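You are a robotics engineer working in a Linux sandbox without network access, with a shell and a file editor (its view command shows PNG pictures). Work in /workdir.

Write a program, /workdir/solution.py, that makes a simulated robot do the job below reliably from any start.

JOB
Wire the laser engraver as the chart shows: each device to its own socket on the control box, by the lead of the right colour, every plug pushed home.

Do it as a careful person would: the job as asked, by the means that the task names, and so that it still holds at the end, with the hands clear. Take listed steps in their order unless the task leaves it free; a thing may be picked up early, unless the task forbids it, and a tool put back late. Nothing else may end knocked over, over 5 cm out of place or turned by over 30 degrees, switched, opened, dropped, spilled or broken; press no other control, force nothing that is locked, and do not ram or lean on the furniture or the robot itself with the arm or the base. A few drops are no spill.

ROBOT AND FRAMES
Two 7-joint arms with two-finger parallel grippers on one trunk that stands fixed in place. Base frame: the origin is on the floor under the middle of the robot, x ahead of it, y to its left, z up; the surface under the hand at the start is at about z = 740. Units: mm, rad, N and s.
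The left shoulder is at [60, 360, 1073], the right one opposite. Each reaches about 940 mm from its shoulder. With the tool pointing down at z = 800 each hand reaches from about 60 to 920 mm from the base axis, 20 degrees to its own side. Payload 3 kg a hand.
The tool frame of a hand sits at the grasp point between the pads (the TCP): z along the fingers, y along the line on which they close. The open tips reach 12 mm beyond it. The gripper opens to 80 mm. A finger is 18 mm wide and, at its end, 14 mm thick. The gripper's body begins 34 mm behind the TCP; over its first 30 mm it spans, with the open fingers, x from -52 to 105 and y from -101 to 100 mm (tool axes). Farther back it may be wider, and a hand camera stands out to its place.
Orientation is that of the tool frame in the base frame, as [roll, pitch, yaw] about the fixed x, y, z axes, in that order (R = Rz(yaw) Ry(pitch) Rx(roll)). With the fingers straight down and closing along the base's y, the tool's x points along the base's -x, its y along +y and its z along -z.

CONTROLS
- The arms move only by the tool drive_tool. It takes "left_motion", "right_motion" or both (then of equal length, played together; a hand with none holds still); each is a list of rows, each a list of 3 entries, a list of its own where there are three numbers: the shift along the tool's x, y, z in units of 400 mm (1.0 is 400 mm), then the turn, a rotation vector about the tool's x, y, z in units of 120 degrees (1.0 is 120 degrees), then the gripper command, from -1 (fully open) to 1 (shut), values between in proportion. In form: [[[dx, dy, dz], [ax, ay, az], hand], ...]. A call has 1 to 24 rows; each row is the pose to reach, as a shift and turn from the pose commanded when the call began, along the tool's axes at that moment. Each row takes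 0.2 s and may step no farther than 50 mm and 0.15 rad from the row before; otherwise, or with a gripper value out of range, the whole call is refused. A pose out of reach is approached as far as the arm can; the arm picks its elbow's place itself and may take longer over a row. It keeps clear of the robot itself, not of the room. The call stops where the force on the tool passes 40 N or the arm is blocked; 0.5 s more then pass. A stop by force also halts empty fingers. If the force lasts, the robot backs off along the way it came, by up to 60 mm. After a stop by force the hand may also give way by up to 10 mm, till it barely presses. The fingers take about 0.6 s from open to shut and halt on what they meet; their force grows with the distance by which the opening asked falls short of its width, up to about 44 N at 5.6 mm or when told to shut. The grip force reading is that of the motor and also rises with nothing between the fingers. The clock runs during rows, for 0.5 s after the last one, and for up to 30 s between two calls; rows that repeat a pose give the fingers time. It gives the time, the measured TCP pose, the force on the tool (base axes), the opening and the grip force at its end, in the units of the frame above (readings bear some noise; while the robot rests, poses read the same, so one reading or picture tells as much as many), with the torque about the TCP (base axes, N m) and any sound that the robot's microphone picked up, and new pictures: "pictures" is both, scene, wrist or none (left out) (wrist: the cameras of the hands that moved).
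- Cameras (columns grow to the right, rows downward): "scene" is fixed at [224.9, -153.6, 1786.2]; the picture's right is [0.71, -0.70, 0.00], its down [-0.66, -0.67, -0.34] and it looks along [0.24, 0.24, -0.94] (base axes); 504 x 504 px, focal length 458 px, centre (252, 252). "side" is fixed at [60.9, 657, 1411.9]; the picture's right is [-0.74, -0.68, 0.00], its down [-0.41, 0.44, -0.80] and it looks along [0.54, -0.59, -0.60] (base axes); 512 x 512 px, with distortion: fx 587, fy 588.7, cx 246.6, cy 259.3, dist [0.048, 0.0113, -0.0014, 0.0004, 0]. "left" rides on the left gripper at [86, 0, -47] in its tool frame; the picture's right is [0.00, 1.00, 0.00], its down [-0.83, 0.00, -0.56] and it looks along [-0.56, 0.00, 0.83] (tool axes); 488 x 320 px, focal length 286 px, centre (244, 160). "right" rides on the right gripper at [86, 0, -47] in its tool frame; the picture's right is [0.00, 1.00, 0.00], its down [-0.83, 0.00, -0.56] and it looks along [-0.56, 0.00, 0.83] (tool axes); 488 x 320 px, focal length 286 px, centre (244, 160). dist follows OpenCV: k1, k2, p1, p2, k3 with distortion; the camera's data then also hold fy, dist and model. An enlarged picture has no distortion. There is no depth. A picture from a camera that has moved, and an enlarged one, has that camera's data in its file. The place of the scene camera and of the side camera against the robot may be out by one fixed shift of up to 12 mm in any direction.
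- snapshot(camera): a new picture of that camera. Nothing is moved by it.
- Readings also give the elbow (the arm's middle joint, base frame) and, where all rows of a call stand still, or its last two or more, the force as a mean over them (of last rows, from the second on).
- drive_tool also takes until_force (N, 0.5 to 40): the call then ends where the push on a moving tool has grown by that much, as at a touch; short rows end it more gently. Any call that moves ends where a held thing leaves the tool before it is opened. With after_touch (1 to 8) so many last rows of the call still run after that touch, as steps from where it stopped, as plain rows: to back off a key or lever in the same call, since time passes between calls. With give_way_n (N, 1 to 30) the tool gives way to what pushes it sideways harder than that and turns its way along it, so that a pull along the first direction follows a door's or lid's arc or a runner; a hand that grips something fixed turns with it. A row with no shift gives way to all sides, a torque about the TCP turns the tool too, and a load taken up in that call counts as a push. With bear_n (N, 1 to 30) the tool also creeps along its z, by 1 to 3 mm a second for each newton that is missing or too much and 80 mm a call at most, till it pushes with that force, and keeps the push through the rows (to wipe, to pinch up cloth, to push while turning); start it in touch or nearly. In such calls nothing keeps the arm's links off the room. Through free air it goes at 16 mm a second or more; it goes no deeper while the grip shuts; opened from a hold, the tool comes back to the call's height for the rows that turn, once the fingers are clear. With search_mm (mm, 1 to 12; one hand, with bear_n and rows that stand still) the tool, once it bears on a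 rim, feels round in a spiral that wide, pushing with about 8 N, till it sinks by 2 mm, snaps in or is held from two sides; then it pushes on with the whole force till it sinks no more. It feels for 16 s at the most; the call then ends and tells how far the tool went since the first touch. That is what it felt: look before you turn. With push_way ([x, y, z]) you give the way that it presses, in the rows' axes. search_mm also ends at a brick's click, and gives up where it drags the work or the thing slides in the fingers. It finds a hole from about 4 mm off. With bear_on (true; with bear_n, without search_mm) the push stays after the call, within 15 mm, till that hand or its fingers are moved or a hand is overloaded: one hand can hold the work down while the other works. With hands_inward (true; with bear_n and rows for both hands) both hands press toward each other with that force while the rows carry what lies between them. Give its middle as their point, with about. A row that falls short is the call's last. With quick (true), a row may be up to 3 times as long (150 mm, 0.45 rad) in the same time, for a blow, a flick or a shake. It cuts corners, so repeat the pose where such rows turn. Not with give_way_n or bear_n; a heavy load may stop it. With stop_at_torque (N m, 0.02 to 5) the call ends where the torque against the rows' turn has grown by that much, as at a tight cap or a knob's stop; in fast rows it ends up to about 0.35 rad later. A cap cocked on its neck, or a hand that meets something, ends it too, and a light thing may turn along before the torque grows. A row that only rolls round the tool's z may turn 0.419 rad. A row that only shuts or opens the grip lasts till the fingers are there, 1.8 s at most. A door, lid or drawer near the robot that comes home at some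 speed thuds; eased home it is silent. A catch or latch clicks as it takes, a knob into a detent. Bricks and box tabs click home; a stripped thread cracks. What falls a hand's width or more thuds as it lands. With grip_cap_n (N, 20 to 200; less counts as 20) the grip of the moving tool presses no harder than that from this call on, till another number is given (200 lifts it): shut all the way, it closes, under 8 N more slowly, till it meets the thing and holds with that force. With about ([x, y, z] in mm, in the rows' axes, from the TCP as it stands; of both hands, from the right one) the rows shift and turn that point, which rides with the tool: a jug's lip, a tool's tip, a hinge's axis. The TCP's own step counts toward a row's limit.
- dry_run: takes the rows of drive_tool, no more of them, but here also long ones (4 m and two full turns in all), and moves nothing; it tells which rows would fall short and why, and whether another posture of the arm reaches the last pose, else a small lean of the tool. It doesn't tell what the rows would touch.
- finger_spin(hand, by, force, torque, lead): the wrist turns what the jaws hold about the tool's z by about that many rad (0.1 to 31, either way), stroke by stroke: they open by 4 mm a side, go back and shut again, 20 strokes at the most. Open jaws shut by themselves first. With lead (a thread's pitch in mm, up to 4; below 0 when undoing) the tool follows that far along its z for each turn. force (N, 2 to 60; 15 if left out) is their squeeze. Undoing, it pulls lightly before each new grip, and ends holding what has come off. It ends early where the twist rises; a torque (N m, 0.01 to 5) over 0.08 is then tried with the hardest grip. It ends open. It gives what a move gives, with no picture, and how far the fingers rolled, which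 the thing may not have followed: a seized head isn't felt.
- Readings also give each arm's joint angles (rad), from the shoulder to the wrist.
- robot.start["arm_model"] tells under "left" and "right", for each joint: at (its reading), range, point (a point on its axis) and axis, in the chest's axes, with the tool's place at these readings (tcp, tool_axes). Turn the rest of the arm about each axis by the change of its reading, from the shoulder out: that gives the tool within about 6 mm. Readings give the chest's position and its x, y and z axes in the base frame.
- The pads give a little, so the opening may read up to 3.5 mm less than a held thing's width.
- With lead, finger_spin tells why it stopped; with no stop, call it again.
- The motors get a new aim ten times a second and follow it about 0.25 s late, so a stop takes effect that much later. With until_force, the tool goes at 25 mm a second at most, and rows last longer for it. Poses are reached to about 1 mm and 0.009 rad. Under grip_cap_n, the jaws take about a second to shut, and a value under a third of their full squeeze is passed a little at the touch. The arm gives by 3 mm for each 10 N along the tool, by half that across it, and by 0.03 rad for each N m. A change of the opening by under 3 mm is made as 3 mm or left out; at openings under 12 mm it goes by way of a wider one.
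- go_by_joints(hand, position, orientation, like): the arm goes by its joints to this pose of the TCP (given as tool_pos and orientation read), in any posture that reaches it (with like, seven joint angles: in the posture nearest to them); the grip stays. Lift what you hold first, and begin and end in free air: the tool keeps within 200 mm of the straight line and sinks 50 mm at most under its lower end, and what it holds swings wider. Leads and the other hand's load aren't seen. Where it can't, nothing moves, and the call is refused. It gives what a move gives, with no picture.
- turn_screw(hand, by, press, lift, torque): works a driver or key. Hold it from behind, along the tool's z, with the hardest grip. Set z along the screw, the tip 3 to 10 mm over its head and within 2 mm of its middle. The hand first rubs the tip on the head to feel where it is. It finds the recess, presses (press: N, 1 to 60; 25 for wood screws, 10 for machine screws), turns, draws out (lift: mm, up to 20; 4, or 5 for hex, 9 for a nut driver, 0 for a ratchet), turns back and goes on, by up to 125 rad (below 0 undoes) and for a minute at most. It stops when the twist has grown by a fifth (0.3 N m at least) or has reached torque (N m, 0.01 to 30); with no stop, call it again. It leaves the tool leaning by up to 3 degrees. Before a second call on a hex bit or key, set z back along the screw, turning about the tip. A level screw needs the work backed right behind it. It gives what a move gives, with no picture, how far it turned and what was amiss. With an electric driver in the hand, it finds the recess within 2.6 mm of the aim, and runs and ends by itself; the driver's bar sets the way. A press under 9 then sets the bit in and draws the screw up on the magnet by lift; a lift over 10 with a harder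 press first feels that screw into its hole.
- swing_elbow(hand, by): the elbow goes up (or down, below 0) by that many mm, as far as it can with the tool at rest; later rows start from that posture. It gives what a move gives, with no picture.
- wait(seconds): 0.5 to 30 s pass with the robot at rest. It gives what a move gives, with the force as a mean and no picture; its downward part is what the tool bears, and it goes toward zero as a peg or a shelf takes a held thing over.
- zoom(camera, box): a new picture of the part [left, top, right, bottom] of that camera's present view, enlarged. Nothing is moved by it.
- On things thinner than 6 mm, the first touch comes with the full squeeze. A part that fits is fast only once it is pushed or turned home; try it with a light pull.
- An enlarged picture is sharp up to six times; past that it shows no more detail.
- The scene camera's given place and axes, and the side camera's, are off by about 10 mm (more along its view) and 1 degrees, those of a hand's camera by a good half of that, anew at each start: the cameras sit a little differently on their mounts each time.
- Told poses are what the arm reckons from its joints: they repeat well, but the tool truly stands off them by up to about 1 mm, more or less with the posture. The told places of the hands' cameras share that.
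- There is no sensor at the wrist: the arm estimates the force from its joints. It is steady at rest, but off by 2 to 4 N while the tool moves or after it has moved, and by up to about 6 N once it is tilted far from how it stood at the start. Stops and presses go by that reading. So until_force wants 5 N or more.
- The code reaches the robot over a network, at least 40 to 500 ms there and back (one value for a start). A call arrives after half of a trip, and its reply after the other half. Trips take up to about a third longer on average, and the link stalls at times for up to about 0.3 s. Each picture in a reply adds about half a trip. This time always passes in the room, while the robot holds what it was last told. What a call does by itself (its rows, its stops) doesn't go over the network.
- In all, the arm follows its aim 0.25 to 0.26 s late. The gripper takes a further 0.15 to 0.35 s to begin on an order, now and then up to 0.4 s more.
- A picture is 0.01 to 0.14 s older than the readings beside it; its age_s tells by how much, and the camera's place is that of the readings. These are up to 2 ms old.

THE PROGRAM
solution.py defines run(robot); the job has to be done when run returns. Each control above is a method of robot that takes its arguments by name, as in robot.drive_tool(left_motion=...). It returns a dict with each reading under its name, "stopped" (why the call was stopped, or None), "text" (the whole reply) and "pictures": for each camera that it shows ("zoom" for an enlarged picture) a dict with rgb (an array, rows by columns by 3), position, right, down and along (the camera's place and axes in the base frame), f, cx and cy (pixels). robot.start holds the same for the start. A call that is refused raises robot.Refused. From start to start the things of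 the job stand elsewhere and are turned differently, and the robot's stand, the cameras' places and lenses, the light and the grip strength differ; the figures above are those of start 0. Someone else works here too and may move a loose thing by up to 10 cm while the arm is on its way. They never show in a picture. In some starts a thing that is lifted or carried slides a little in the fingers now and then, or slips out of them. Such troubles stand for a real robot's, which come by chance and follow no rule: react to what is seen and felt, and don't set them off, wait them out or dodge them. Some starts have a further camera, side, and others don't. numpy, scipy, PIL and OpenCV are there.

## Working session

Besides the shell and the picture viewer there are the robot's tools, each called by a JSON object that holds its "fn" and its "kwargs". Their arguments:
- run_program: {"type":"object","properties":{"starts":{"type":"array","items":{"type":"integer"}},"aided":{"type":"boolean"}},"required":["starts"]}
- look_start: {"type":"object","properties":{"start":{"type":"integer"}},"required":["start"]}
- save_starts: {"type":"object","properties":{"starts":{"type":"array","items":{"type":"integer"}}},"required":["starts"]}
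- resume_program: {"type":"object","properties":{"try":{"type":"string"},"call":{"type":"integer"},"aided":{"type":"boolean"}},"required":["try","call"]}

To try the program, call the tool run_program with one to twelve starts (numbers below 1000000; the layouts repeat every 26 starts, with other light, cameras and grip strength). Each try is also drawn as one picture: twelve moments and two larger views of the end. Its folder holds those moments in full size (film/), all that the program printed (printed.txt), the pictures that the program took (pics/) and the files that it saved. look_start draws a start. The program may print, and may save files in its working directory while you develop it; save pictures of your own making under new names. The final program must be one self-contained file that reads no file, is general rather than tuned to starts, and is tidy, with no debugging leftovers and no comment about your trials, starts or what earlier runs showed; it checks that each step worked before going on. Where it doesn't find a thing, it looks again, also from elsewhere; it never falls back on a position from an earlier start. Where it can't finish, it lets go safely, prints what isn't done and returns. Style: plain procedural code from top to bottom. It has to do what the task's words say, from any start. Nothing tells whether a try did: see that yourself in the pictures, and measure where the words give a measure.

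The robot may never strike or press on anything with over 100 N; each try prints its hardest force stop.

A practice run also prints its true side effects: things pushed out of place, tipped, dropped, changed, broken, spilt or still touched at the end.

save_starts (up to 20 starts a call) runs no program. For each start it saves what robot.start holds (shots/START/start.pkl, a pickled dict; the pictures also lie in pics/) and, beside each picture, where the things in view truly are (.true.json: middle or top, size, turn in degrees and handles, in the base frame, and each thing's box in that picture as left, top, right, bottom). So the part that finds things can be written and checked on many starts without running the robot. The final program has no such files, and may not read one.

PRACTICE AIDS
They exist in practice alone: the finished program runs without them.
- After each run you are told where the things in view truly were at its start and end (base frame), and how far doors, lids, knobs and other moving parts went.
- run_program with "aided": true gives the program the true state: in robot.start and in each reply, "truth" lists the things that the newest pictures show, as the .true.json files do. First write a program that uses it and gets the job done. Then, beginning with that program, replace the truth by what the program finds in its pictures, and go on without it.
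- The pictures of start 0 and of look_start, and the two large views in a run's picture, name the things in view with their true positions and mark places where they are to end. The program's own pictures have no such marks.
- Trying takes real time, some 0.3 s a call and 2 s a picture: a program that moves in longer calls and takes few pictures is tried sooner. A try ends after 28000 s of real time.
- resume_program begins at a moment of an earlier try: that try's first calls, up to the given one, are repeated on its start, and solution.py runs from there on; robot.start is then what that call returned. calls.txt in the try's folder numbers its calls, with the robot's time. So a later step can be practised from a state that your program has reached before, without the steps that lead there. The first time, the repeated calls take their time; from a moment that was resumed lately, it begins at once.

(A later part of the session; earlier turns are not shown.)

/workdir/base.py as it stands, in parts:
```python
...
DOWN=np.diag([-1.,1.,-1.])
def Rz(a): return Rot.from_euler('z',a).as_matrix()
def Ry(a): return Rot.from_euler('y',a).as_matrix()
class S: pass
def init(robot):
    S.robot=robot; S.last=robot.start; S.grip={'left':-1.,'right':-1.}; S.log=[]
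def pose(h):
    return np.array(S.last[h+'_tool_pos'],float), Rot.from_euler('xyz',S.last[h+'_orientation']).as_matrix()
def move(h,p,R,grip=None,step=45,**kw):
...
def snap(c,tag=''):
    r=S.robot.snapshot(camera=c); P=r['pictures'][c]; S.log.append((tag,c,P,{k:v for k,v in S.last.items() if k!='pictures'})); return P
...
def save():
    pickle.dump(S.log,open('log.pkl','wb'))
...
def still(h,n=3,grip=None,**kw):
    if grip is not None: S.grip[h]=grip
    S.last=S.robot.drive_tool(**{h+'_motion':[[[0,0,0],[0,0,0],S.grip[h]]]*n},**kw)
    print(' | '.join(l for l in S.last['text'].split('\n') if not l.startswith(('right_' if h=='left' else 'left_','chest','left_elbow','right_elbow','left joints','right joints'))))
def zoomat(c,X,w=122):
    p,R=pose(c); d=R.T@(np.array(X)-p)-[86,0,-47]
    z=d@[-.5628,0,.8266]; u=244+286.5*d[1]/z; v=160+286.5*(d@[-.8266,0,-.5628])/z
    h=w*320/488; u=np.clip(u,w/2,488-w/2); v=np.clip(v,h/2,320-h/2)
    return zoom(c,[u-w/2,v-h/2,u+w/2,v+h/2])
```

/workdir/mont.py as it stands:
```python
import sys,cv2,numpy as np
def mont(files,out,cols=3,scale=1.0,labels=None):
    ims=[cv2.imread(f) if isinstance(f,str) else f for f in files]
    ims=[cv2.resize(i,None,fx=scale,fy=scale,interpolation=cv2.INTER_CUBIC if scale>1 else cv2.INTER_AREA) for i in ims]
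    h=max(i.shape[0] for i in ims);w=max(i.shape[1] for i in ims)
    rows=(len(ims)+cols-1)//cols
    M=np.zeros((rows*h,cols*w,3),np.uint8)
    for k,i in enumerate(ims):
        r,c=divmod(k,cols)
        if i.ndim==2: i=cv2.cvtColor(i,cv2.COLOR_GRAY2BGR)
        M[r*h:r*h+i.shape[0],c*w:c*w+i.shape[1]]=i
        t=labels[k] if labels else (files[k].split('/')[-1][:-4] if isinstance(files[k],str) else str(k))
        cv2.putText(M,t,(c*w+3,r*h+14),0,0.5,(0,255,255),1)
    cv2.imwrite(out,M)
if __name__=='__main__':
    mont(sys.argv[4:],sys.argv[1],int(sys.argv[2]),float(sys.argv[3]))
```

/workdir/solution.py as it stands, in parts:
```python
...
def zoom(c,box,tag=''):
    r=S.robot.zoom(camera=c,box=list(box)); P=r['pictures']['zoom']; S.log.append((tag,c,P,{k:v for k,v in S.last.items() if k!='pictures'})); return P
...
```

{"fn": "run_program", "kwargs": {"starts": [0]}}

```text
start 0: the program ran to its end; ended at 39 s after 32 calls; force stops 0; side effects: none; picture: runs/007_start0/film.png
truly, at the start (base frame, mm): blue lead middle [513.0, 109.0, 743.0]; blue plug middle [552.0, 19.0, 747.0], turned -91.0 degrees; blue plug middle [511.0, 11.0, 747.0], turned -83.0 degrees; green lead middle [304.0, 216.0, 742.0]; green plug middle [352.0, 97.0, 747.0], turned -147.0 degrees; green plug middle [310.0, 88.0, 747.0], turned -166.0 degrees; red lead middle [380.0, 190.0, 742.0]; red plug middle [427.0, 36.0, 747.0], turned -93.0 degrees; red plug middle [386.0, 29.0, 747.0], turned -133.0 degrees; yellow lead middle [388.0, -283.0, 742.0]; yellow plug middle [367.0, -111.0, 747.0], turned -115.0 degrees; yellow plug middle [326.0, -121.0, 747.0], turned -107.0 degrees; white lead middle [440.0, -218.0, 742.0]; white plug middle [448.0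, -85.0, 747.0], turned -118.0 degrees; white plug middle [406.0, -89.0, 747.0], turned -92.0 degrees; orange lead middle [528.0, -277.0, 743.0]
truly, at the end (base frame, mm): blue lead middle [511.0, 111.0, 743.0]; blue plug middle [551.0, 23.0, 747.0], turned -67.0 degrees; blue plug middle [511.0, 11.0, 747.0], turned 83.0 degrees; green lead middle [304.0, 216.0, 742.0]; green plug middle [352.0, 97.0, 747.0], turned -147.0 degrees; green plug middle [310.0, 88.0, 747.0], turned -166.0 degrees; red lead middle [449.0, 147.0, 750.0]; red plug middle [600.0, 30.0, 781.0], turned 2.0 degrees; red plug middle [384.0, 26.0, 747.0], turned -125.0 degrees; yellow lead middle [388.0, -283.0, 742.0]; yellow plug middle [367.0, -111.0, 747.0], turned -115.0 degrees; yellow plug middle [326.0, -121.0, 747.0], turned -107.0 degrees; white lead middle [440.0, -218.0, 742.0]; white plug middle [448.0, -85.0, 747.0], turned -118.0 degrees; white plug middle [406.0, -89.0, 747.0], turned -92.0 degrees; orange lead middle [528.0, -277.0, 743.0]
 err [ 0.8  0.6 -0.8] [ 0.002 -0.003 -0.003] None F [-1.0, 0.9, 1.4] q [0.237, 0.499, 0.353, 2.454, -0.452, 0.14, -0.449] gap 28.1 t 17.0
left err [ 0.3 -0.3  1.2] [-0.004  0.003  0.007] None F [-1.3, 0.8, 1.2] q [0.251, 0.524, 0.337, 2.445, -0.456, 0.12, -0.44] gap 28.1 t 17.8
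clock: 19.6 | left_tool_pos: [426.0, 43.7, 757.9] | left_orientation: [-3.138, 0.143, 1.712] | left_ft_force: [-1.1, 0.7, 1.0] | left_mean force: [-1.1, 0.77, 1.06] | left_wrist_torque: [0.03, -0.23, 0.11] | left_finger_gap: 12.9 | left_finger_force: 44.0 | left_joint angles: [0.253, 0.525, 0.335, 2.445, -0.457, 0.119, -0.44]
left err [ 0.1 -0.1  0.4] [-0.001  0.002  0.   ] None F [0.1, 0.6, -0.2] q [0.066, 0.363, 0.552, 2.499, -0.333, 0.25, -0.534] gap 12.9 t 20.7
left err [-0.7 -0.5  0.4] [-0.001 -0.008 -0.004] None F [-1.4, -0.4, -0.7] q [0.607, 0.579, -0.033, 2.075, -0.175, 0.368, 0.735] gap 12.9 t 23.5
right err [0.3 0.  0.2] [-0.001  0.003  0.004] None F [0.9, -0.9, 1.3] q [0.122, 0.363, 0.063, 2.18, 1.145, 0.841, -2.302] gap 79.9 t 25.4
left err [0.2 0.3 0. ] [-0.     0.005 -0.002] None F [-2.1, 0.3, 0.0] q [0.585, 0.595, -0.019, 2.042, -0.159, 0.396, 0.712] gap 12.9 t 26.2
clock: 33.1 | left_tool_pos: [593.4, 30.0, 793.0] | left_orientation: [-3.136, 0.11, 3.141] | left_ft_force: [-3.5, 0.6, 0.4] | left_mean force: [-10.33, 0.79, 0.99] | left_wrist_torque: [-0.15, -0.24, -0.03] | left_finger_gap: 12.9 | left_finger_force: 44.3 | left_joint angles: [0.55, 0.634, 0.007, 1.974, -0.133, 0.443, 0.672] | the left tool went since the first touch: [9.4, -1.1, -3.1] | heard: snap | stopped in row 3 (left hand): it sank and bears again, or is held from two sides; the commanded pose is now the measured one
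clock: 35.1 | left_tool_pos: [593.6, 29.8, 793.0] | left_orientation: [3.14, 0.099, 3.14] | left_ft_force: [-30.6, 6.3, 7.3] | left_mean force: [-26.68, 5.8, 7.3] | left_wrist_torque: [-0.05, -0.23, 0.06] | left_finger_gap: 12.9 | left_finger_force: 43.9 | left_joint angles: [0.548, 0.639, 0.009, 1.96, -0.131, 0.464, 0.667]
clock: 37.6 | left_tool_pos: [593.6, 29.8, 792.9] | left_orientation: [3.14, 0.101, 3.14] | left_ft_force: [-2.3, 0.4, 0.1] | left_mean force: [-2.45, 0.47, 0.12] | left_wrist_torque: [-0.12, -0.18, -0.04] | left_finger_gap: 24.1 | left_finger_force: 0.1 | left_joint angles: [0.55, 0.635, 0.007, 1.963, -0.133, 0.461, 0.668]
left err [ 8.6  1.3 -0.5] [-0.01  -0.007 -0.003] None F [-1.7, -0.1, -0.3] q [0.56, 0.494, -0.002, 2.03, -0.141, 0.49, 0.677] gap 24.1 t 38.6
```

```bash
cd /workdir; head -9 runs/007_start0/printed.txt | cut -c1-320; python3 mont.py v/a.png 4 0.9 $(ls runs/007_start0/pics/*.png | grep -v 000_ )
```

```text
left err [-0.4  0.2 -0.3] [-0.001  0.002  0.002] None F [-0.4, 0.9, 0.3] q [0.344, 0.126, 0.206, 2.417, -0.044, 0.604, 0.588] gap 0.0 t 1.7
left err [ 0.2 -0.2  0.5] [0.002 0.005 0.002] None F [-0.3, 1.1, 0.4] q [0.447, 0.607, 0.154, 2.007, -0.168, 0.543, 0.719] gap 0.0 t 3.1
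left err [0.2 0.3 0.6] [ 0.001 -0.01  -0.007] None F [-0.1, 0.5, 0.3] q [0.461, 0.649, 0.136, 2.005, -0.187, 0.489, 0.728] gap 0.0 t 4.1
left err [-0.5 -0.4  6.3] [-0.001 -0.     0.   ] stopped in row 1 (left hand): the force on the tool changed by as much as was asked; the commanded pose now lies on the row's line, as far along as the tool got F [-0.1, 0.5, 0.8] q [0.461, 0.66, 0.138, 1.998, -0.182, 0.494, 0.728] gap 0.0 t 5.2
clock: 6.4 | left_tool_pos: [551.5, 18.6, 766.3] | left_orientation: [-3.141, 0.002, 3.142] | left_ft_force: [0.1, 0.3, 0.0] | left_mean force: [0.24, 0.34, 0.03] | left_wrist_torque: [-0.01, 0.0, 0.06] | left_finger_gap: 0.0 | left_finger_force: 34.3 | left_joint angles: [0.461, 0.66, 0.138, 1.998, -0.182, 0.494, 0.72
left err [0.4 0.4 0. ] [-0.002 -0.004  0.003] None F [0.3, 0.3, 0.8] q [0.553, 0.506, 0.019, 2.309, -0.028, 0.323, 1.199] gap 0.0 t 8.2
left err [0.6 0.2 0.1] [ 0.     0.    -0.001] None F [-0.4, 0.9, 0.0] q [0.552, 0.372, 0.023, 2.339, -0.021, 0.433, 1.192] gap 0.0 t 9.3
right err [ 0.2 -0.5  0. ] [ 0.002 -0.002 -0.   ] None F [0.3, -1.5, -1.3] q [0.239, -0.201, 0.124, 2.492, 0.035, 0.846, -1.234] gap 79.9 t 12.5
left err [-1.1  0.3  0.2] [ 0.001  0.004 -0.005] None F [-0.6, 0.7, 0.0] q [0.07, 0.361, 0.55, 2.503, -0.323, 0.251, -0.548] gap 28.1 t 16.1
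```

View /workdir/v/a.png

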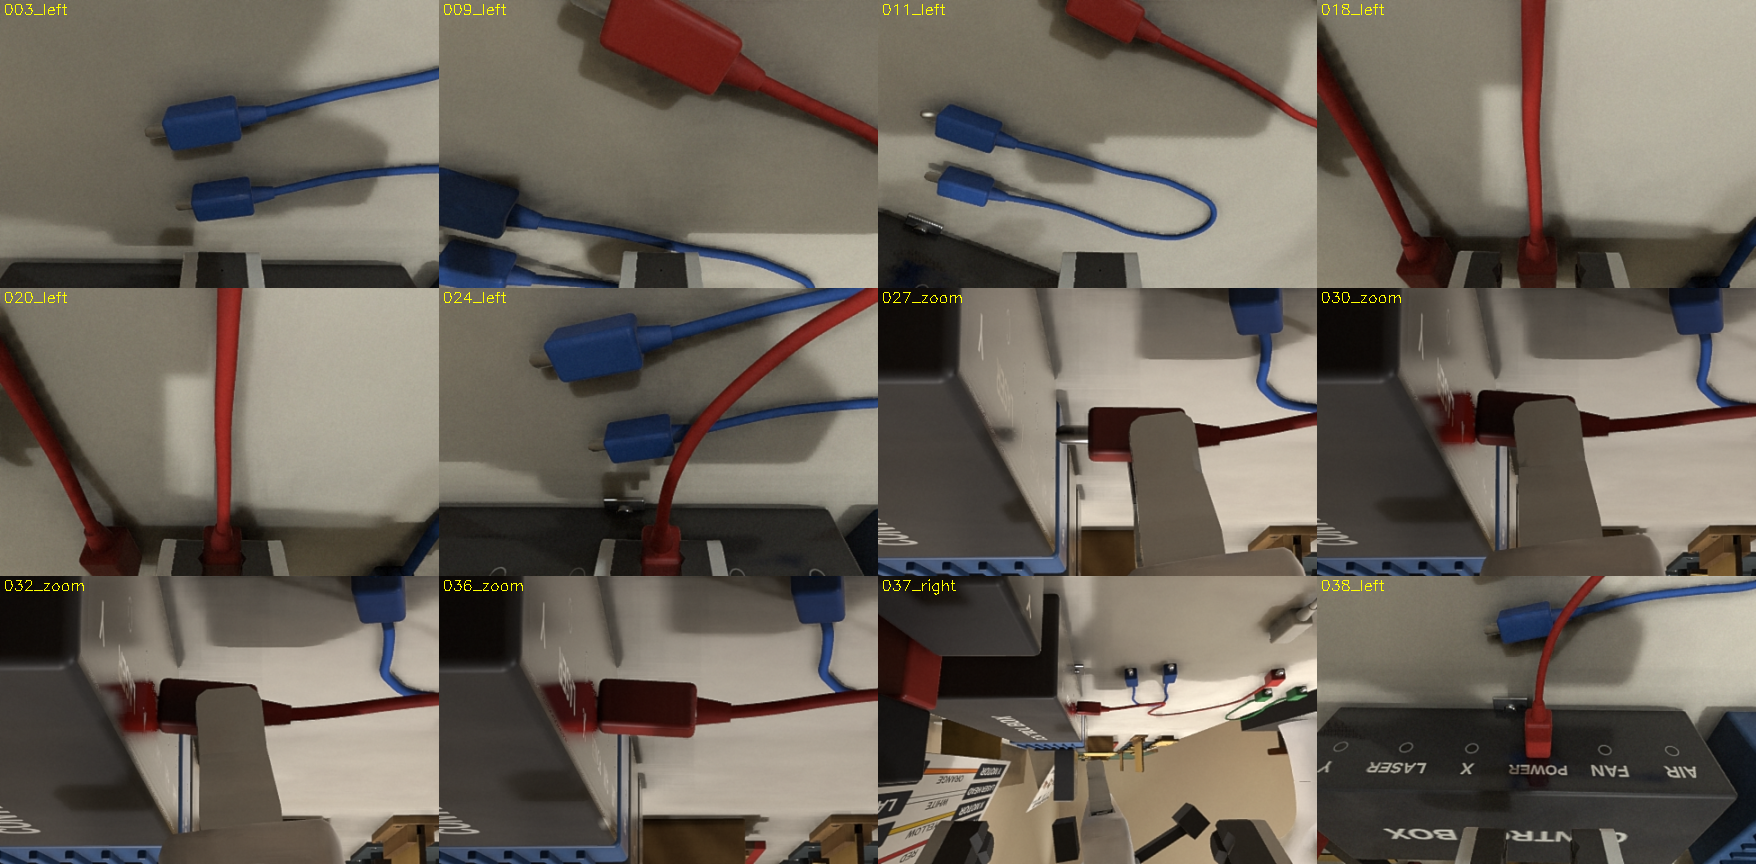

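```bash
cd /workdir; cat base.py > solution.py; cat >> solution.py <<'E'
def run(robot):
    init(robot)
    R=Rz(np.pi/2)@Ry(-np.radians(45))@DOWN
    move('left',[480,100,900],DOWN,grip=1)
    move('left',[511,11,790],DOWN)
    move('left',[511,11,767],DOWN)
    still('left',3,bear_n=6)
    p,_=pose('left')
    move('left',p+[-40,-60,0],Rz(0.6)@DOWN,step=15,bear_n=6)
    move('left',p+[-40,-60,50],Rz(0.6)@DOWN)
    snap('left')
    move('left',[552,19,790],DOWN)
    move('left',[552,19,767],DOWN)
    move('left',[552,19,764],DOWN)
    move('left',[492,19,764],DOWN,step=15)
    move('left',[492,19,820],DOWN)
    snap('left')
    move('right',[480,-200,1000],Rz(np.pi/2)@DOWN)
    psi=np.arctan2(-22,5); a=np.array([np.cos(psi),np.sin(psi),0])
    T=Ry(-np.radians(16))@DOWN
    g=np.array([352,97,757.5])-11*a
    move('left',g+[0,0,60],Rz(psi)@T,grip=0.3)
    move('left',g+[0,0,10],Rz(psi)@T)
    move('left',g,Rz(psi)@T)
    still('left',3,grip=1)
    snap('left')
    move('left',g+[0,0,60],Rz(psi)@T)
    s=np.array([614,301,781])
    move('left',s+[-55,0,10.5],T)
    snap('left')
    move('right',[590,60,900],R)
    move('left',s+[-40,0,10.5],T)
    zoomat('right',s+[-20,0,0])
    still('left',3,bear_n=30,search_mm=5,push_way=list(T.T@[1,0,0]))
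    print({k:v for k,v in S.last.items() if k not in('text','pictures') and not k.startswith('right')})
    zoomat('right',s+[-10,0,30],200)
    still('left',3,grip=0.4)
    p,_=pose('left')
    move('left',p+[-20,0,50],T)
    zoomat('right',s+[-20,0,0]);snap('left')
    move('left',p+[-20,0,50],T,grip=1)
    move('left',p+[30,0,50],T,until_force=5)
    zoomat('right',s+[-10,0,80],200)
    move('left',p+[-60,0,100],DOWN)
    save()
E
```

```text
(no output)
```

{"fn": "run_program", "kwargs": {"starts": [0]}}

```text
start 0: the program ran to its end; ended at 42 s after 35 calls; force stops 0; side effects: none; picture: runs/008_start0/film.png
truly, at the start (base frame, mm): blue lead middle [513.0, 109.0, 743.0]; blue plug middle [552.0, 19.0, 747.0], turned -91.0 degrees; blue plug middle [511.0, 11.0, 747.0], turned -83.0 degrees; green lead middle [304.0, 216.0, 742.0]; green plug middle [352.0, 97.0, 747.0], turned -147.0 degrees; green plug middle [310.0, 88.0, 747.0], turned -166.0 degrees; red lead middle [380.0, 190.0, 742.0]; red plug middle [427.0, 36.0, 747.0], turned -93.0 degrees; red plug middle [386.0, 29.0, 747.0], turned -133.0 degrees; yellow lead middle [388.0, -283.0, 742.0]; yellow plug middle [367.0, -111.0, 747.0], turned -115.0 degrees; yellow plug middle [326.0, -121.0, 747.0], turned -107.0 degrees; white lead middle [440.0, -218.0, 742.0]; white plug middle [448.0, -85.0, 747.0], turned -118.0 degrees; white plug middle [406.0, -89.0, 747.0], turned -92.0 degrees; orange lead middle [528.0, -277.0, 743.0]
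truly, at the end (base frame, mm): blue lead middle [492.0, 102.0, 743.0]; blue plug middle [532.0, 14.0, 747.0], turned -70.0 degrees; blue plug middle [476.0, 0.0, 747.0], turned 33.0 degrees; green lead middle [413.0, 262.0, 752.0]; green plug middle [601.0, 300.0, 780.0], turned 7.0 degrees; green plug middle [318.0, 95.0, 747.0], turned 142.0 degrees; red lead middle [390.0, 190.0, 742.0]; red plug middle [427.0, 36.0, 747.0], turned -98.0 degrees; red plug middle [385.0, 29.0, 747.0], turned 95.0 degrees; yellow lead middle [388.0, -283.0, 742.0]; yellow plug middle [367.0, -111.0, 747.0], turned -115.0 degrees; yellow plug middle [326.0, -121.0, 747.0], turned -107.0 degrees; white lead middle [440.0, -218.0, 742.0]; white plug middle [448.0, -85.0, 747.0], turned -118.0 degrees; white plug middle [406.0, -89.0, 747.0], turned -92.0 degrees; orange lead middle [528.0, -277.0, 743.0]
.0
clock: 34.4 | left_tool_pos: [589.8, 299.7, 791.0] | left_orientation: [3.138, 0.25, -3.138] | left_ft_force: [0.3, -0.3, -1.6] | left_mean force: [-10.46, -0.53, 1.25] | left_wrist_torque: [-0.06, 0.04, 0.07] | left_finger_gap: 12.9 | left_finger_force: 43.7 | left_joint angles: [0.271, 0.469, -0.115, 2.403, 0.173, 0.026, 0.005] | the left tool went since the first touch: [7.1, -0.2, 0.3] | heard: snap | stopped in row 3 (left hand): it sank and bears again, or is held from two sides; the commanded pose is now the measured one
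{'stopped': 'stopped in row 3 (left hand): it sank and bears again, or is held from two sides; the commanded pose is now the measured one', 'clock': 34.4, 'left_tool_pos': [589.8, 299.7, 791.0], 'left_orientation': [3.138, 0.25, -3.138], 'left_ft_force': [0.3, -0.3, -1.6], 'left_mean force': [-10.46, -0.53, 1.25], 'left_wrist_torque': [-0.06, 0.04, 0.07], 'left_finger_gap': 12.9, 'left_finger_force': 43.7, 'left_joint angles': [0.271, 0.469, -0.115, 2.403, 0.173, 0.026, 0.005], 'left_elbow': [271.1, 310.9, 1318.1], "left joints allow a turn about the tool's z of": [4.712, -2.793], 'the left tool went since the first touch': [7.1, -0.2, 0.3], 'chest position': [-0.1, -0.1, 1073.1], 'chest axes': [[1.0, 0.0, -0.0001], [0.0, 1.0, 0.0], [0.0001, 0.0, 1.0]], 'heard': 'snap', 'stopped in row 3 (left hand)': 'it sank and bears again, or is held from two sides; the commanded pose is now the measured one'}
clock: 36.1 | left_tool_pos: [589.8, 299.7, 791.0] | left_orientation: [3.138, 0.25, -3.138] | left_ft_force: [-0.1, 0.2, -0.5] | left_mean force: [-0.16, 0.14, -0.54] | left_wrist_torque: [-0.06, 0.02, 0.08] | left_finger_gap: 24.1 | left_finger_force: 0.1 | left_joint angles: [0.271, 0.469, -0.115, 2.403, 0.173, 0.026, 0.005]
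left err [ 0.9  0.4 -0.9] [0.001 0.003 0.002] None F [0.1, 0.4, -1.7] q [0.349, 0.298, -0.194, 2.515, 0.145, 0.061, 0.031] gap 24.1 t 37.1
left err [ 0.6 -0.4  0.4] [-0.     0.005  0.001] None F [-0.3, 0.3, -1.6] q [0.353, 0.295, -0.195, 2.515, 0.143, 0.066, 0.033] gap 0.0 t 38.7
left err [-22.4  -0.3   1.2] [ 0.002 -0.006 -0.003] stopped in row 2 (left hand): the force on the tool changed by as much as was asked; the commanded pose now lies on the row's line, as far along as the tool got F [-1.8, 1.3, -0.2] q [0.325, 0.344, -0.178, 2.431, 0.145, 0.093, 0.017] gap 0.0 t 40.8
left err [ 0.1  0.3 -0.8] [-0.002  0.004  0.002] None F [-0.5, -0.3, 0.4] q [0.38, 0.101, -0.25, 2.485, 0.049, 0.562, 0.093] gap 0.0 t 42.1
```

```bash
cd /workdir; d=$(ls -d runs/*|tail -1); head -21 $d/printed.txt | cut -c1-320; python3 mont.py v/a.png 3 1 $(ls $d/pics/*.png | grep -v 000_ )
```

```text
left err [-0.4  0.2 -0.3] [-0.001  0.002  0.002] None F [-0.4, 0.9, 0.3] q [0.344, 0.126, 0.206, 2.417, -0.044, 0.604, 0.588] gap 0.0 t 1.7
left err [0.4 0.  0.8] [0.002 0.003 0.002] None F [-0.3, 1.2, 0.2] q [0.483, 0.552, 0.162, 2.119, -0.18, 0.489, 0.784] gap 0.0 t 3.1
left err [ 0.2  0.3 -0.8] [ 0.002 -0.005 -0.005] None F [-1.3, 1.6, 2.3] q [0.501, 0.606, 0.141, 2.108, -0.201, 0.436, 0.796] gap 0.0 t 3.9
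clock: 5.1 | left_tool_pos: [511.3, 11.2, 766.1] | left_orientation: [-3.142, 0.004, 3.137] | left_ft_force: [-2.7, 2.0, 6.6] | left_mean force: [-2.25, 2.05, 6.13] | left_wrist_torque: [0.11, 0.07, 0.04] | left_finger_gap: 0.0 | left_finger_force: 33.3 | left_joint angles: [0.499, 0.607, 0.143, 2.107, -0.199, 0.438, 0
left err [-1.  -0.2 -4.2] [ 0.     0.003 -0.001] None F [-1.4, 1.5, -0.8] q [0.747, 0.628, 0.033, 2.07, -0.04, 0.447, 1.41] gap 0.0 t 6.8
left err [ 0.1 -0.1  0.1] [-0.005 -0.003  0.001] None F [-0.1, 1.4, -0.2] q [0.744, 0.501, 0.038, 2.105, -0.033, 0.532, 1.405] gap 0.0 t 7.8
left err [0.1 0.3 0.6] [ 0.006 -0.002  0.   ] None F [-1.1, 0.4, 0.7] q [0.48, 0.602, 0.122, 2.014, -0.145, 0.536, 0.705] gap 0.0 t 9.8
left err [ 0.7  0.1 -0.4] [0.004 0.    0.002] None F [-1.0, 0.1, 0.1] q [0.485, 0.658, 0.113, 1.995, -0.15, 0.499, 0.709] gap 0.0 t 10.5
left err [-0.4 -1.   2.5] [-0.004  0.003  0.002] None F [0.0, -0.1, 4.0] q [0.48, 0.66, 0.12, 1.997, -0.143, 0.496, 0.703] gap 0.0 t 11.3
left err [-0.4  1.8 -2.8] [-0.004 -0.002 -0.   ] None F [-1.3, 1.1, 0.3] q [0.538, 0.579, 0.112, 2.183, -0.157, 0.382, 0.777] gap 0.0 t 12.7
left err [-0.3 -0.7  0.5] [-0.001  0.002 -0.   ] None F [0.3, 0.6, -0.6] q [0.515, 0.436, 0.145, 2.211, -0.124, 0.503, 0.756] gap 0.0 t 13.7
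right err [0.6 0.  0.2] [ 0.002 -0.    -0.   ] None F [0.8, -0.9, -0.5] q [0.239, -0.199, 0.124, 2.491, 0.035, 0.846, -1.234] gap 79.9 t 16.9
left err [ 0.1 -0.   0.6] [-0.003 -0.002 -0.003] None F [-0.1, -0.1, 0.0] q [-0.269, 0.255, 0.764, 2.862, -0.429, -0.098, -0.459] gap 28.1 t 19.4
left err [ 0.  -0.3 -0.4] [ 0.007  0.001 -0.003] None F [-0.8, -0.5, -0.3] q [0.192, 0.414, 0.34, 2.81, -0.288, -0.251, -0.571] gap 28.1 t 20.6
left err [0.6 0.7 0.3] [-0.005  0.001  0.006] None F [-1.3, 0.0, 1.6] q [0.216, 0.454, 0.312, 2.803, -0.276, -0.293, -0.583] gap 28.1 t 21.4
clock: 23.0 | left_tool_pos: [350.4, 108.5, 757.6] | left_orientation: [-3.141, 0.283, 1.801] | left_ft_force: [0.2, 0.6, 3.1] | left_mean force: [-0.33, 0.6, 2.77] | left_wrist_torque: [0.05, -0.17, 0.06] | left_finger_gap: 12.9 | left_finger_force: 44.0 | left_joint angles: [0.222, 0.454, 0.309, 2.801, -0.272, -0.295
left err [-0.8 -0.1 -0.5] [-0.002 -0.001 -0.   ] None F [-0.1, 0.8, 0.0] q [-0.255, 0.258, 0.742, 2.859, -0.466, -0.099, -0.426] gap 12.9 t 24.3
left err [0.  0.1 1.2] [-0.    -0.004 -0.004] None F [-1.4, 0.4, -0.1] q [0.251, 0.424, -0.084, 2.52, 0.182, -0.08, -0.007] gap 12.9 t 27.1
right err [-0.6  0.2  0.2] [-0.007  0.006  0.005] None F [2.1, -0.8, 0.9] q [0.255, 0.543, 0.379, 1.923, 1.077, 0.527, -1.939] gap 79.9 t 29.2
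left err [-0.4  0.1 -0.8] [0.006 0.003 0.005] None F [-1.0, -0.1, -0.7] q [0.272, 0.452, -0.11, 2.468, 0.182, -0.045, 0.003] gap 12.9 t 30.0
clock: 34.4 | left_tool_pos: [589.8, 299.7, 791.0] | left_orientation: [3.138, 0.25, -3.138] | left_ft_force: [0.3, -0.3, -1.6] | left_mean force: [-10.46, -0.53, 1.25] | left_wrist_torque: [-0.06, 0.04, 0.07] | left_finger_gap: 12.9 | left_finger_force: 43.7 | left_joint angles: [0.271, 0.469, -0.115, 2.403, 0.173, 0.
```

View /workdir/v/a.png

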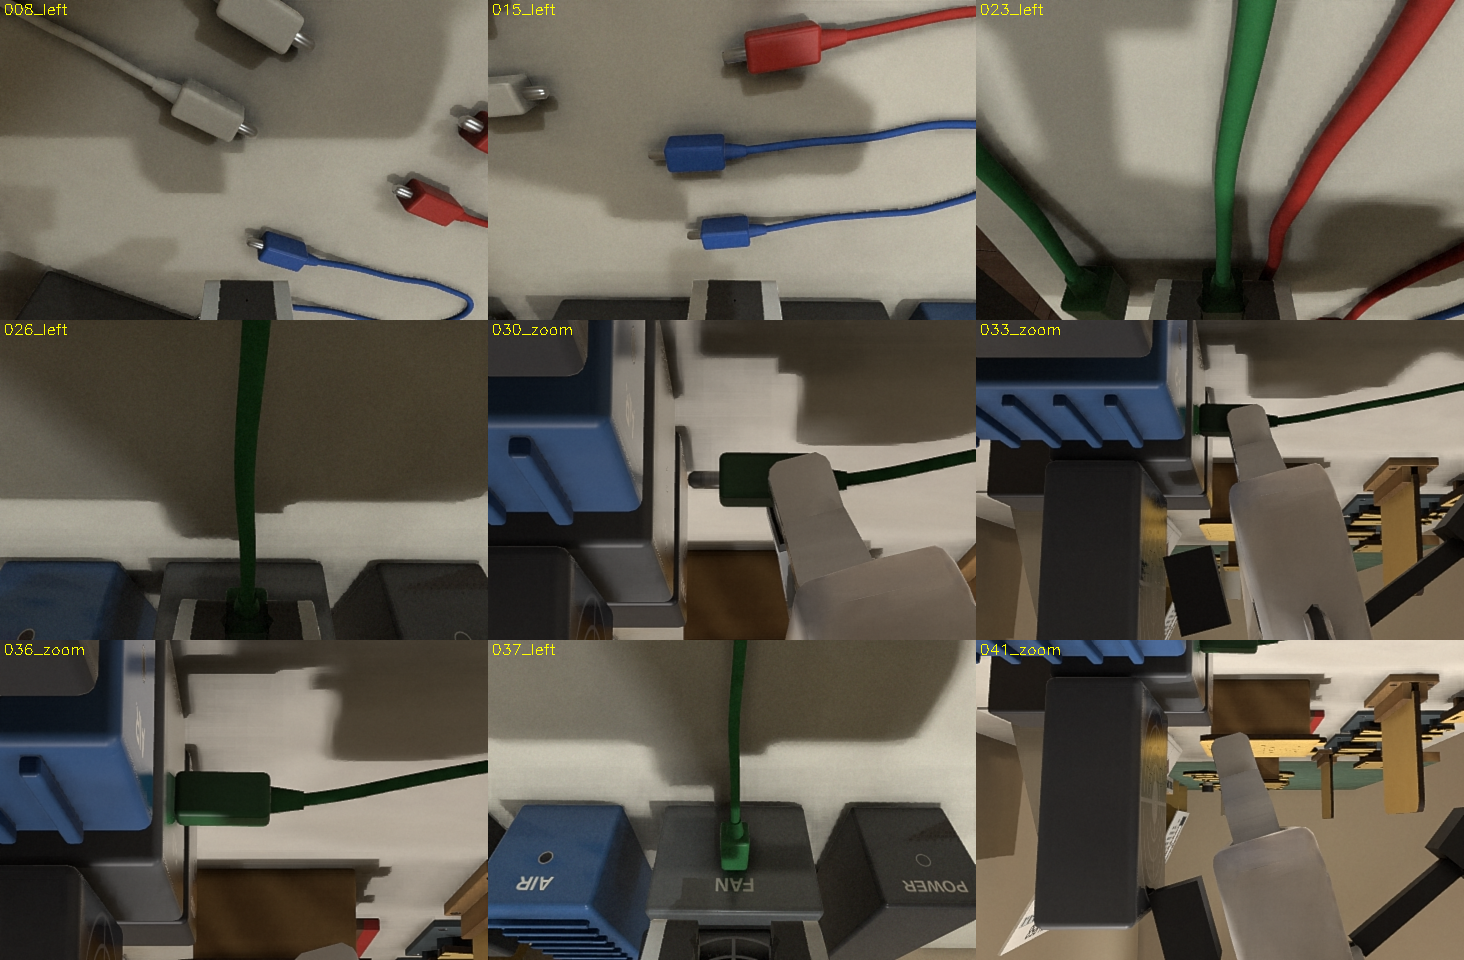

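```bash
cd /workdir; cat > motion.py <<'E'
import numpy as np, cv2, pickle
from types import SimpleNamespace
from scipy.spatial.transform import Rotation
TABLE_Z=740.
CAMERA_AT=np.array([86.,0,-47])
def orient(yaw,tilt,roll=0.):
    return Rotation.from_euler('ZYX',[yaw,-tilt,roll],degrees=True).as_matrix()@np.diag([-1.,1,-1])
def begin(robot):
    return SimpleNamespace(robot=robot,now=robot.start,yaw={'left':0.,'right':0.},grip={'left':-1.,'right':-1.},log=[])
def tool(s,h):
    return np.array(s.now[h+'_tool_pos'],float),Rotation.from_euler('xyz',s.now[h+'_orientation']).as_matrix()
def angles(s,h):
    y,p,r=Rotation.from_matrix(tool(s,h)[1]@np.diag([-1.,1,-1])).as_euler('ZYX',degrees=True)
    return np.array([s.yaw[h]+(y-s.yaw[h]+180)%360-180,-p,r])
def move(s,h,pos,ang,step=40,**kw):
    pos=np.array(pos,float); ang=np.array([*ang,0][:3],float)
    while True:
        p,R=tool(s,h); a=angles(s,h)
        n=int(max(np.linalg.norm(pos-p)/step,np.abs(ang-a).sum()/8))+1
        f=np.arange(1,min(n,24)+1)/n
        rows=[[list(R.T@(pos-p)*t/400),list(Rotation.from_matrix(R.T@orient(*(a+(ang-a)*t))).as_rotvec(degrees=True)/120),s.grip[h]] for t in f]
        s.now=s.robot.drive_tool(**{h+'_motion':rows},**kw)
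        s.yaw[h]=a[0]+(ang[0]-a[0])*f[-1]
        if n<=24 or s.now['stopped']: break
    e=tool(s,h)[0]-pos
    if np.linalg.norm(e)>3 or s.now['stopped']: print('MISS',h,pos.round(),ang,e.round(1),(angles(s,h)-ang).round(1),s.now['stopped'],s.now[h+'_joint angles'])
def snap(s,h,tag='',box=None):
    P=s.robot.snapshot(camera=h)['pictures'][h] if box is None else s.robot.zoom(camera=h,box=[float(b) for b in box])['pictures']['zoom']
    s.log.append((tag,h,P,{k:v for k,v in s.now.items() if k not in('pictures','arm_model')})); return P
def proj(P,X):
    d=np.asarray(X,float)-P['position']; z=d@P['along']
    return np.stack([P['cx']+P['f']*(d@P['right'])/z,P['cy']+P['f']*(d@P['down'])/z],-1)
def onz(P,uv,z):
    uv=np.asarray(uv,float)
    d=P['along']+(uv[...,:1]-P['cx'])/P['f']*P['right']+(uv[...,1:]-P['cy'])/P['f']*P['down']
    return P['position']+d*((z-P['position'][2])/d[...,2:])
def find_pump(P):
    im=cv2.GaussianBlur(P['rgb'].astype(np.float32),(0,0),1)+3
    m=(im[...,2]>1.45*im[...,0]).astype(np.uint8)
    m=cv2.morphologyEx(cv2.morphologyEx(m,cv2.MORPH_CLOSE,np.ones((3,3))),cv2.MORPH_OPEN,np.ones((17,17)))
    n,lab,st,_=cv2.connectedComponentsWithStats(m)
    if n<2: return None
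    v,u=np.nonzero(lab==1+st[1:,4].argmax())
    X=onz(P,np.c_[u,v]+.5,TABLE_Z)
    x=X[:,0].min(); y=X[X[:,0]<x+12,1]
    return np.array([x,(y.min()+y.max())/2]),y.max()-y.min()
def aim(point,yaw,tilt,roll,elev,dist):
    c=np.array(point)-dist*np.array([np.cos(np.radians(elev))*np.cos(np.radians(yaw)),np.cos(np.radians(elev))*np.sin(np.radians(yaw)),-np.sin(np.radians(elev))])
    return c-orient(yaw,tilt,roll)@CAMERA_AT,(yaw,tilt,roll)
E
cat motion.py > solution.py; cat >> solution.py <<'E'
def run(robot):
    s=begin(robot)
    move(s,'right',[420,-480,1050],(0,0))
    move(s,'left',[520,240,1050],(0,0))
    (fx,py),w=find_pump(snap(s,'left','over'))
    print('pump',fx,py,w)
    box=np.array([fx,py-186,781])
    for h,sg in (('left',1),('right',-1)):
        for dy in (40,250):
            c=np.array([fx-230,box[1]+sg*dy,1040])
            move(s,h,c-orient(0,-22)@CAMERA_AT,(0,-22))
            snap(s,h,'survey')
        for yaw,tilt,roll,el,d in ((0,-5,0,48,200),(40,10,0,38,190),(0,10,20,38,190),(-40,10,0,38,190),(0,20,-20,30,190),(0,15,0,30,260)):
            move(s,h,*aim(box,yaw,tilt,roll,el,d))
            P=snap(s,h,'box')
        for dy,z in {'left':((190,781),(290,781),(390,781)),'right':((-190,781),(-310,831),(-440,831))}[h]:
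            for yaw in (-15*sg,15*sg):
                X=np.array([fx,box[1]+dy,z])
                move(s,h,*aim(X,yaw,10,0,33,190))
                snap(s,h,'dev')
        move(s,h,[420,480*sg,1050],(0,0))
    snap(s,'scene','scene')
    pickle.dump(s.log,open('log.pkl','wb'))
E
```

```text
(no output)
```

{"fn": "run_program", "kwargs": {"starts": [0,13,19]}}

```text
start 0: the program ran to its end; ended at 63 s after 62 calls; force stops 0; side effects: none; picture: runs/009_start0/film.png
truly, at the start (base frame, mm): blue lead middle [513.0, 109.0, 743.0]; blue plug middle [552.0, 19.0, 747.0], turned -91.0 degrees; blue plug middle [511.0, 11.0, 747.0], turned -83.0 degrees; green lead middle [304.0, 216.0, 742.0]; green plug middle [352.0, 97.0, 747.0], turned -147.0 degrees; green plug middle [310.0, 88.0, 747.0], turned -166.0 degrees; red lead middle [380.0, 190.0, 742.0]; red plug middle [427.0, 36.0, 747.0], turned -93.0 degrees; red plug middle [386.0, 29.0, 747.0], turned -133.0 degrees; yellow lead middle [388.0, -283.0, 742.0]; yellow plug middle [367.0, -111.0, 747.0], turned -115.0 degrees; yellow plug middle [326.0, -121.0, 747.0], turned -107.0 degrees; white lead middle [440.0, -218.0, 742.0]; white plug middle [448.0, -85.0, 747.0], turned -118.0 degrees; white plug middle [406.0, -89.0, 747.0], turned -92.0 degrees; orange lead middle [528.0, -277.0, 743.0]
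truly, at the end (base frame, mm): blue lead middle [513.0, 109.0, 743.0]; blue plug middle [552.0, 19.0, 747.0], turned -91.0 degrees; blue plug middle [511.0, 11.0, 747.0], turned -83.0 degrees; green lead middle [304.0, 216.0, 742.0]; green plug middle [352.0, 97.0, 747.0], turned -147.0 degrees; green plug middle [310.0, 88.0, 747.0], turned -166.0 degrees; red lead middle [380.0, 190.0, 742.0]; red plug middle [427.0, 36.0, 747.0], turned -93.0 degrees; red plug middle [386.0, 29.0, 747.0], turned -133.0 degrees; yellow lead middle [388.0, -283.0, 742.0]; yellow plug middle [367.0, -111.0, 747.0], turned -115.0 degrees; yellow plug middle [326.0, -121.0, 747.0], turned -107.0 degrees; white lead middle [440.0, -218.0, 742.0]; white plug middle [448.0, -85.0, 747.0], turned -118.0 degrees; white plug middle [406.0, -89.0, 747.0], turned -92.0 degrees; orange lead middle [528.0, -277.0, 743.0]
pump 629.3300232301251 215.60818455822516 26.082793947530263

start 13: the program ran to its end; ended at 67 s after 62 calls; force stops 0; side effects: none; picture: runs/009_start13/film.png
truly, at the start (base frame, mm): blue lead middle [731.0, 233.0, 743.0]; blue plug middle [717.0, 134.0, 747.0], turned 78.0 degrees; blue plug middle [679.0, 152.0, 747.0], turned -149.0 degrees; green lead middle [433.0, 138.0, 741.0]; green plug middle [511.0, 37.0, 747.0], turned -157.0 degrees; green plug middle [474.0, 17.0, 747.0], turned -122.0 degrees; red lead middle [608.0, 164.0, 742.0]; red plug middle [599.0, 1.0, 747.0], turned 84.0 degrees; red plug middle [561.0, 19.0, 747.0], turned -105.0 degrees; yellow lead middle [543.0, -355.0, 742.0]; yellow plug middle [520.0, -184.0, 747.0], turned -114.0 degrees; yellow plug middle [480.0, -194.0, 747.0], turned -107.0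 degrees; white lead middle [636.0, -318.0, 743.0]; white plug middle [656.0, -186.0, 747.0], turned -90.0 degrees; white plug middle [615.0, -186.0, 747.0], turned -163.0 degrees; orange lead middle [659.0, -196.0, 754.0]
truly, at the end (base frame, mm): blue lead middle [731.0, 233.0, 743.0]; blue plug middle [717.0, 134.0, 747.0], turned 78.0 degrees; blue plug middle [679.0, 152.0, 747.0], turned -149.0 degrees; green lead middle [433.0, 138.0, 741.0]; green plug middle [511.0, 37.0, 747.0], turned -157.0 degrees; green plug middle [474.0, 17.0, 747.0], turned -122.0 degrees; red lead middle [608.0, 164.0, 742.0]; red plug middle [599.0, 1.0, 747.0], turned 84.0 degrees; red plug middle [561.0, 19.0, 747.0], turned -105.0 degrees; yellow lead middle [543.0, -355.0, 742.0]; yellow plug middle [520.0, -184.0, 747.0], turned -114.0 degrees; yellow plug middle [480.0, -194.0, 747.0], turned -107.0 degrees; white lead middle [636.0, -318.0, 743.0]; white plug middle [656.0, -186.0, 747.0], turned -90.0 degrees; white plug middle [615.0, -186.0, 747.0], turned -163.0 degrees; orange lead middle [659.0, -196.0, 754.0]
pump 762.2246102830535 192.43271273756116 64.9291751992634

start 19: the program ran to its end; ended at 76 s after 62 calls; force stops 0; side effects: none; picture: runs/009_start19/film.png
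truly, at the start (base frame, mm): blue lead middle [552.0, 191.0, 743.0]; blue plug middle [573.0, 95.0, 747.0], turned -102.0 degrees; blue plug middle [531.0, 95.0, 747.0], turned -94.0 degrees; green lead middle [368.0, 365.0, 743.0]; green plug middle [407.0, 243.0, 747.0], turned -118.0 degrees; green plug middle [365.0, 237.0, 747.0], turned -118.0 degrees; red lead middle [549.0, 368.0, 742.0]; red plug middle [489.0, 219.0, 747.0], turned -132.0 degrees; red plug middle [453.0, 239.0, 747.0], turned -170.0 degrees; yellow lead middle [294.0, -70.0, 668.0]; yellow plug middle [395.0, 12.0, 748.0], turned -139.0 degrees; yellow plug middle [372.0, 42.0, 748.0], turned -128.0 degrees; white lead middle [460.0, -75.0, 742.0]; white plug middle [497.0, 53.0, 747.0], turned -130.0 degrees; white plug middle [455.0, 58.0, 747.0], turned -105.0 degrees; orange lead middle [555.0, -133.0, 743.0]
truly, at the end (base frame, mm): blue lead middle [552.0, 191.0, 743.0]; blue plug middle [573.0, 95.0, 747.0], turned -102.0 degrees; blue plug middle [531.0, 95.0, 747.0], turned -94.0 degrees; green lead middle [368.0, 365.0, 743.0]; green plug middle [407.0, 243.0, 747.0], turned -118.0 degrees; green plug middle [365.0, 237.0, 747.0], turned -118.0 degrees; red lead middle [549.0, 368.0, 742.0]; red plug middle [489.0, 219.0, 747.0], turned -132.0 degrees; red plug middle [453.0, 239.0, 747.0], turned -170.0 degrees; yellow lead middle [294.0, -70.0, 668.0]; yellow plug middle [395.0, 12.0, 748.0], turned -139.0 degrees; yellow plug middle [372.0, 42.0, 748.0], turned -128.0 degrees; white lead middle [460.0, -75.0, 742.0]; white plug middle [497.0, 53.0, 747.0], turned -130.0 degrees; white plug middle [455.0, 58.0, 747.0], turned -105.0 degrees; orange lead middle [555.0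, -133.0, 743.0]
pump 700.6740259368864 313.5658823546491 77.75274510887209
```

```bash
cd /workdir; ls runs
```

```text
003_start1
004_start0
005_start0
006_start0
007_start0
008_start0
009_start0
009_start13
009_start19
```

```bash
cd /workdir; python3 - <<'E'
import pickle,numpy as np
from mont import mont
ims=[]
for s in (0,13,19):
    L=pickle.load(open(f'runs/009_start{s}/log.pkl','rb'))
    ims+=[P['rgb'][...,::-1].copy() for t,h,P,_ in L if t in('over','survey')][:5]
mont([ims[i] for i in (0,1,3,4,5,6,8,9,10,11,13,14)],'v/a.png',4,1)
ims=[]
L=pickle.load(open(f'runs/009_start13/log.pkl','rb'))
ims+=[P['rgb'][...,::-1].copy() for t,h,P,_ in L if t in('box','dev')]
mont([ims[i] for i in (0,1,2,3,4,5,6,8,10,18,20,22)],'v/b.png',4,1)
E
```

```text
(no output)
```

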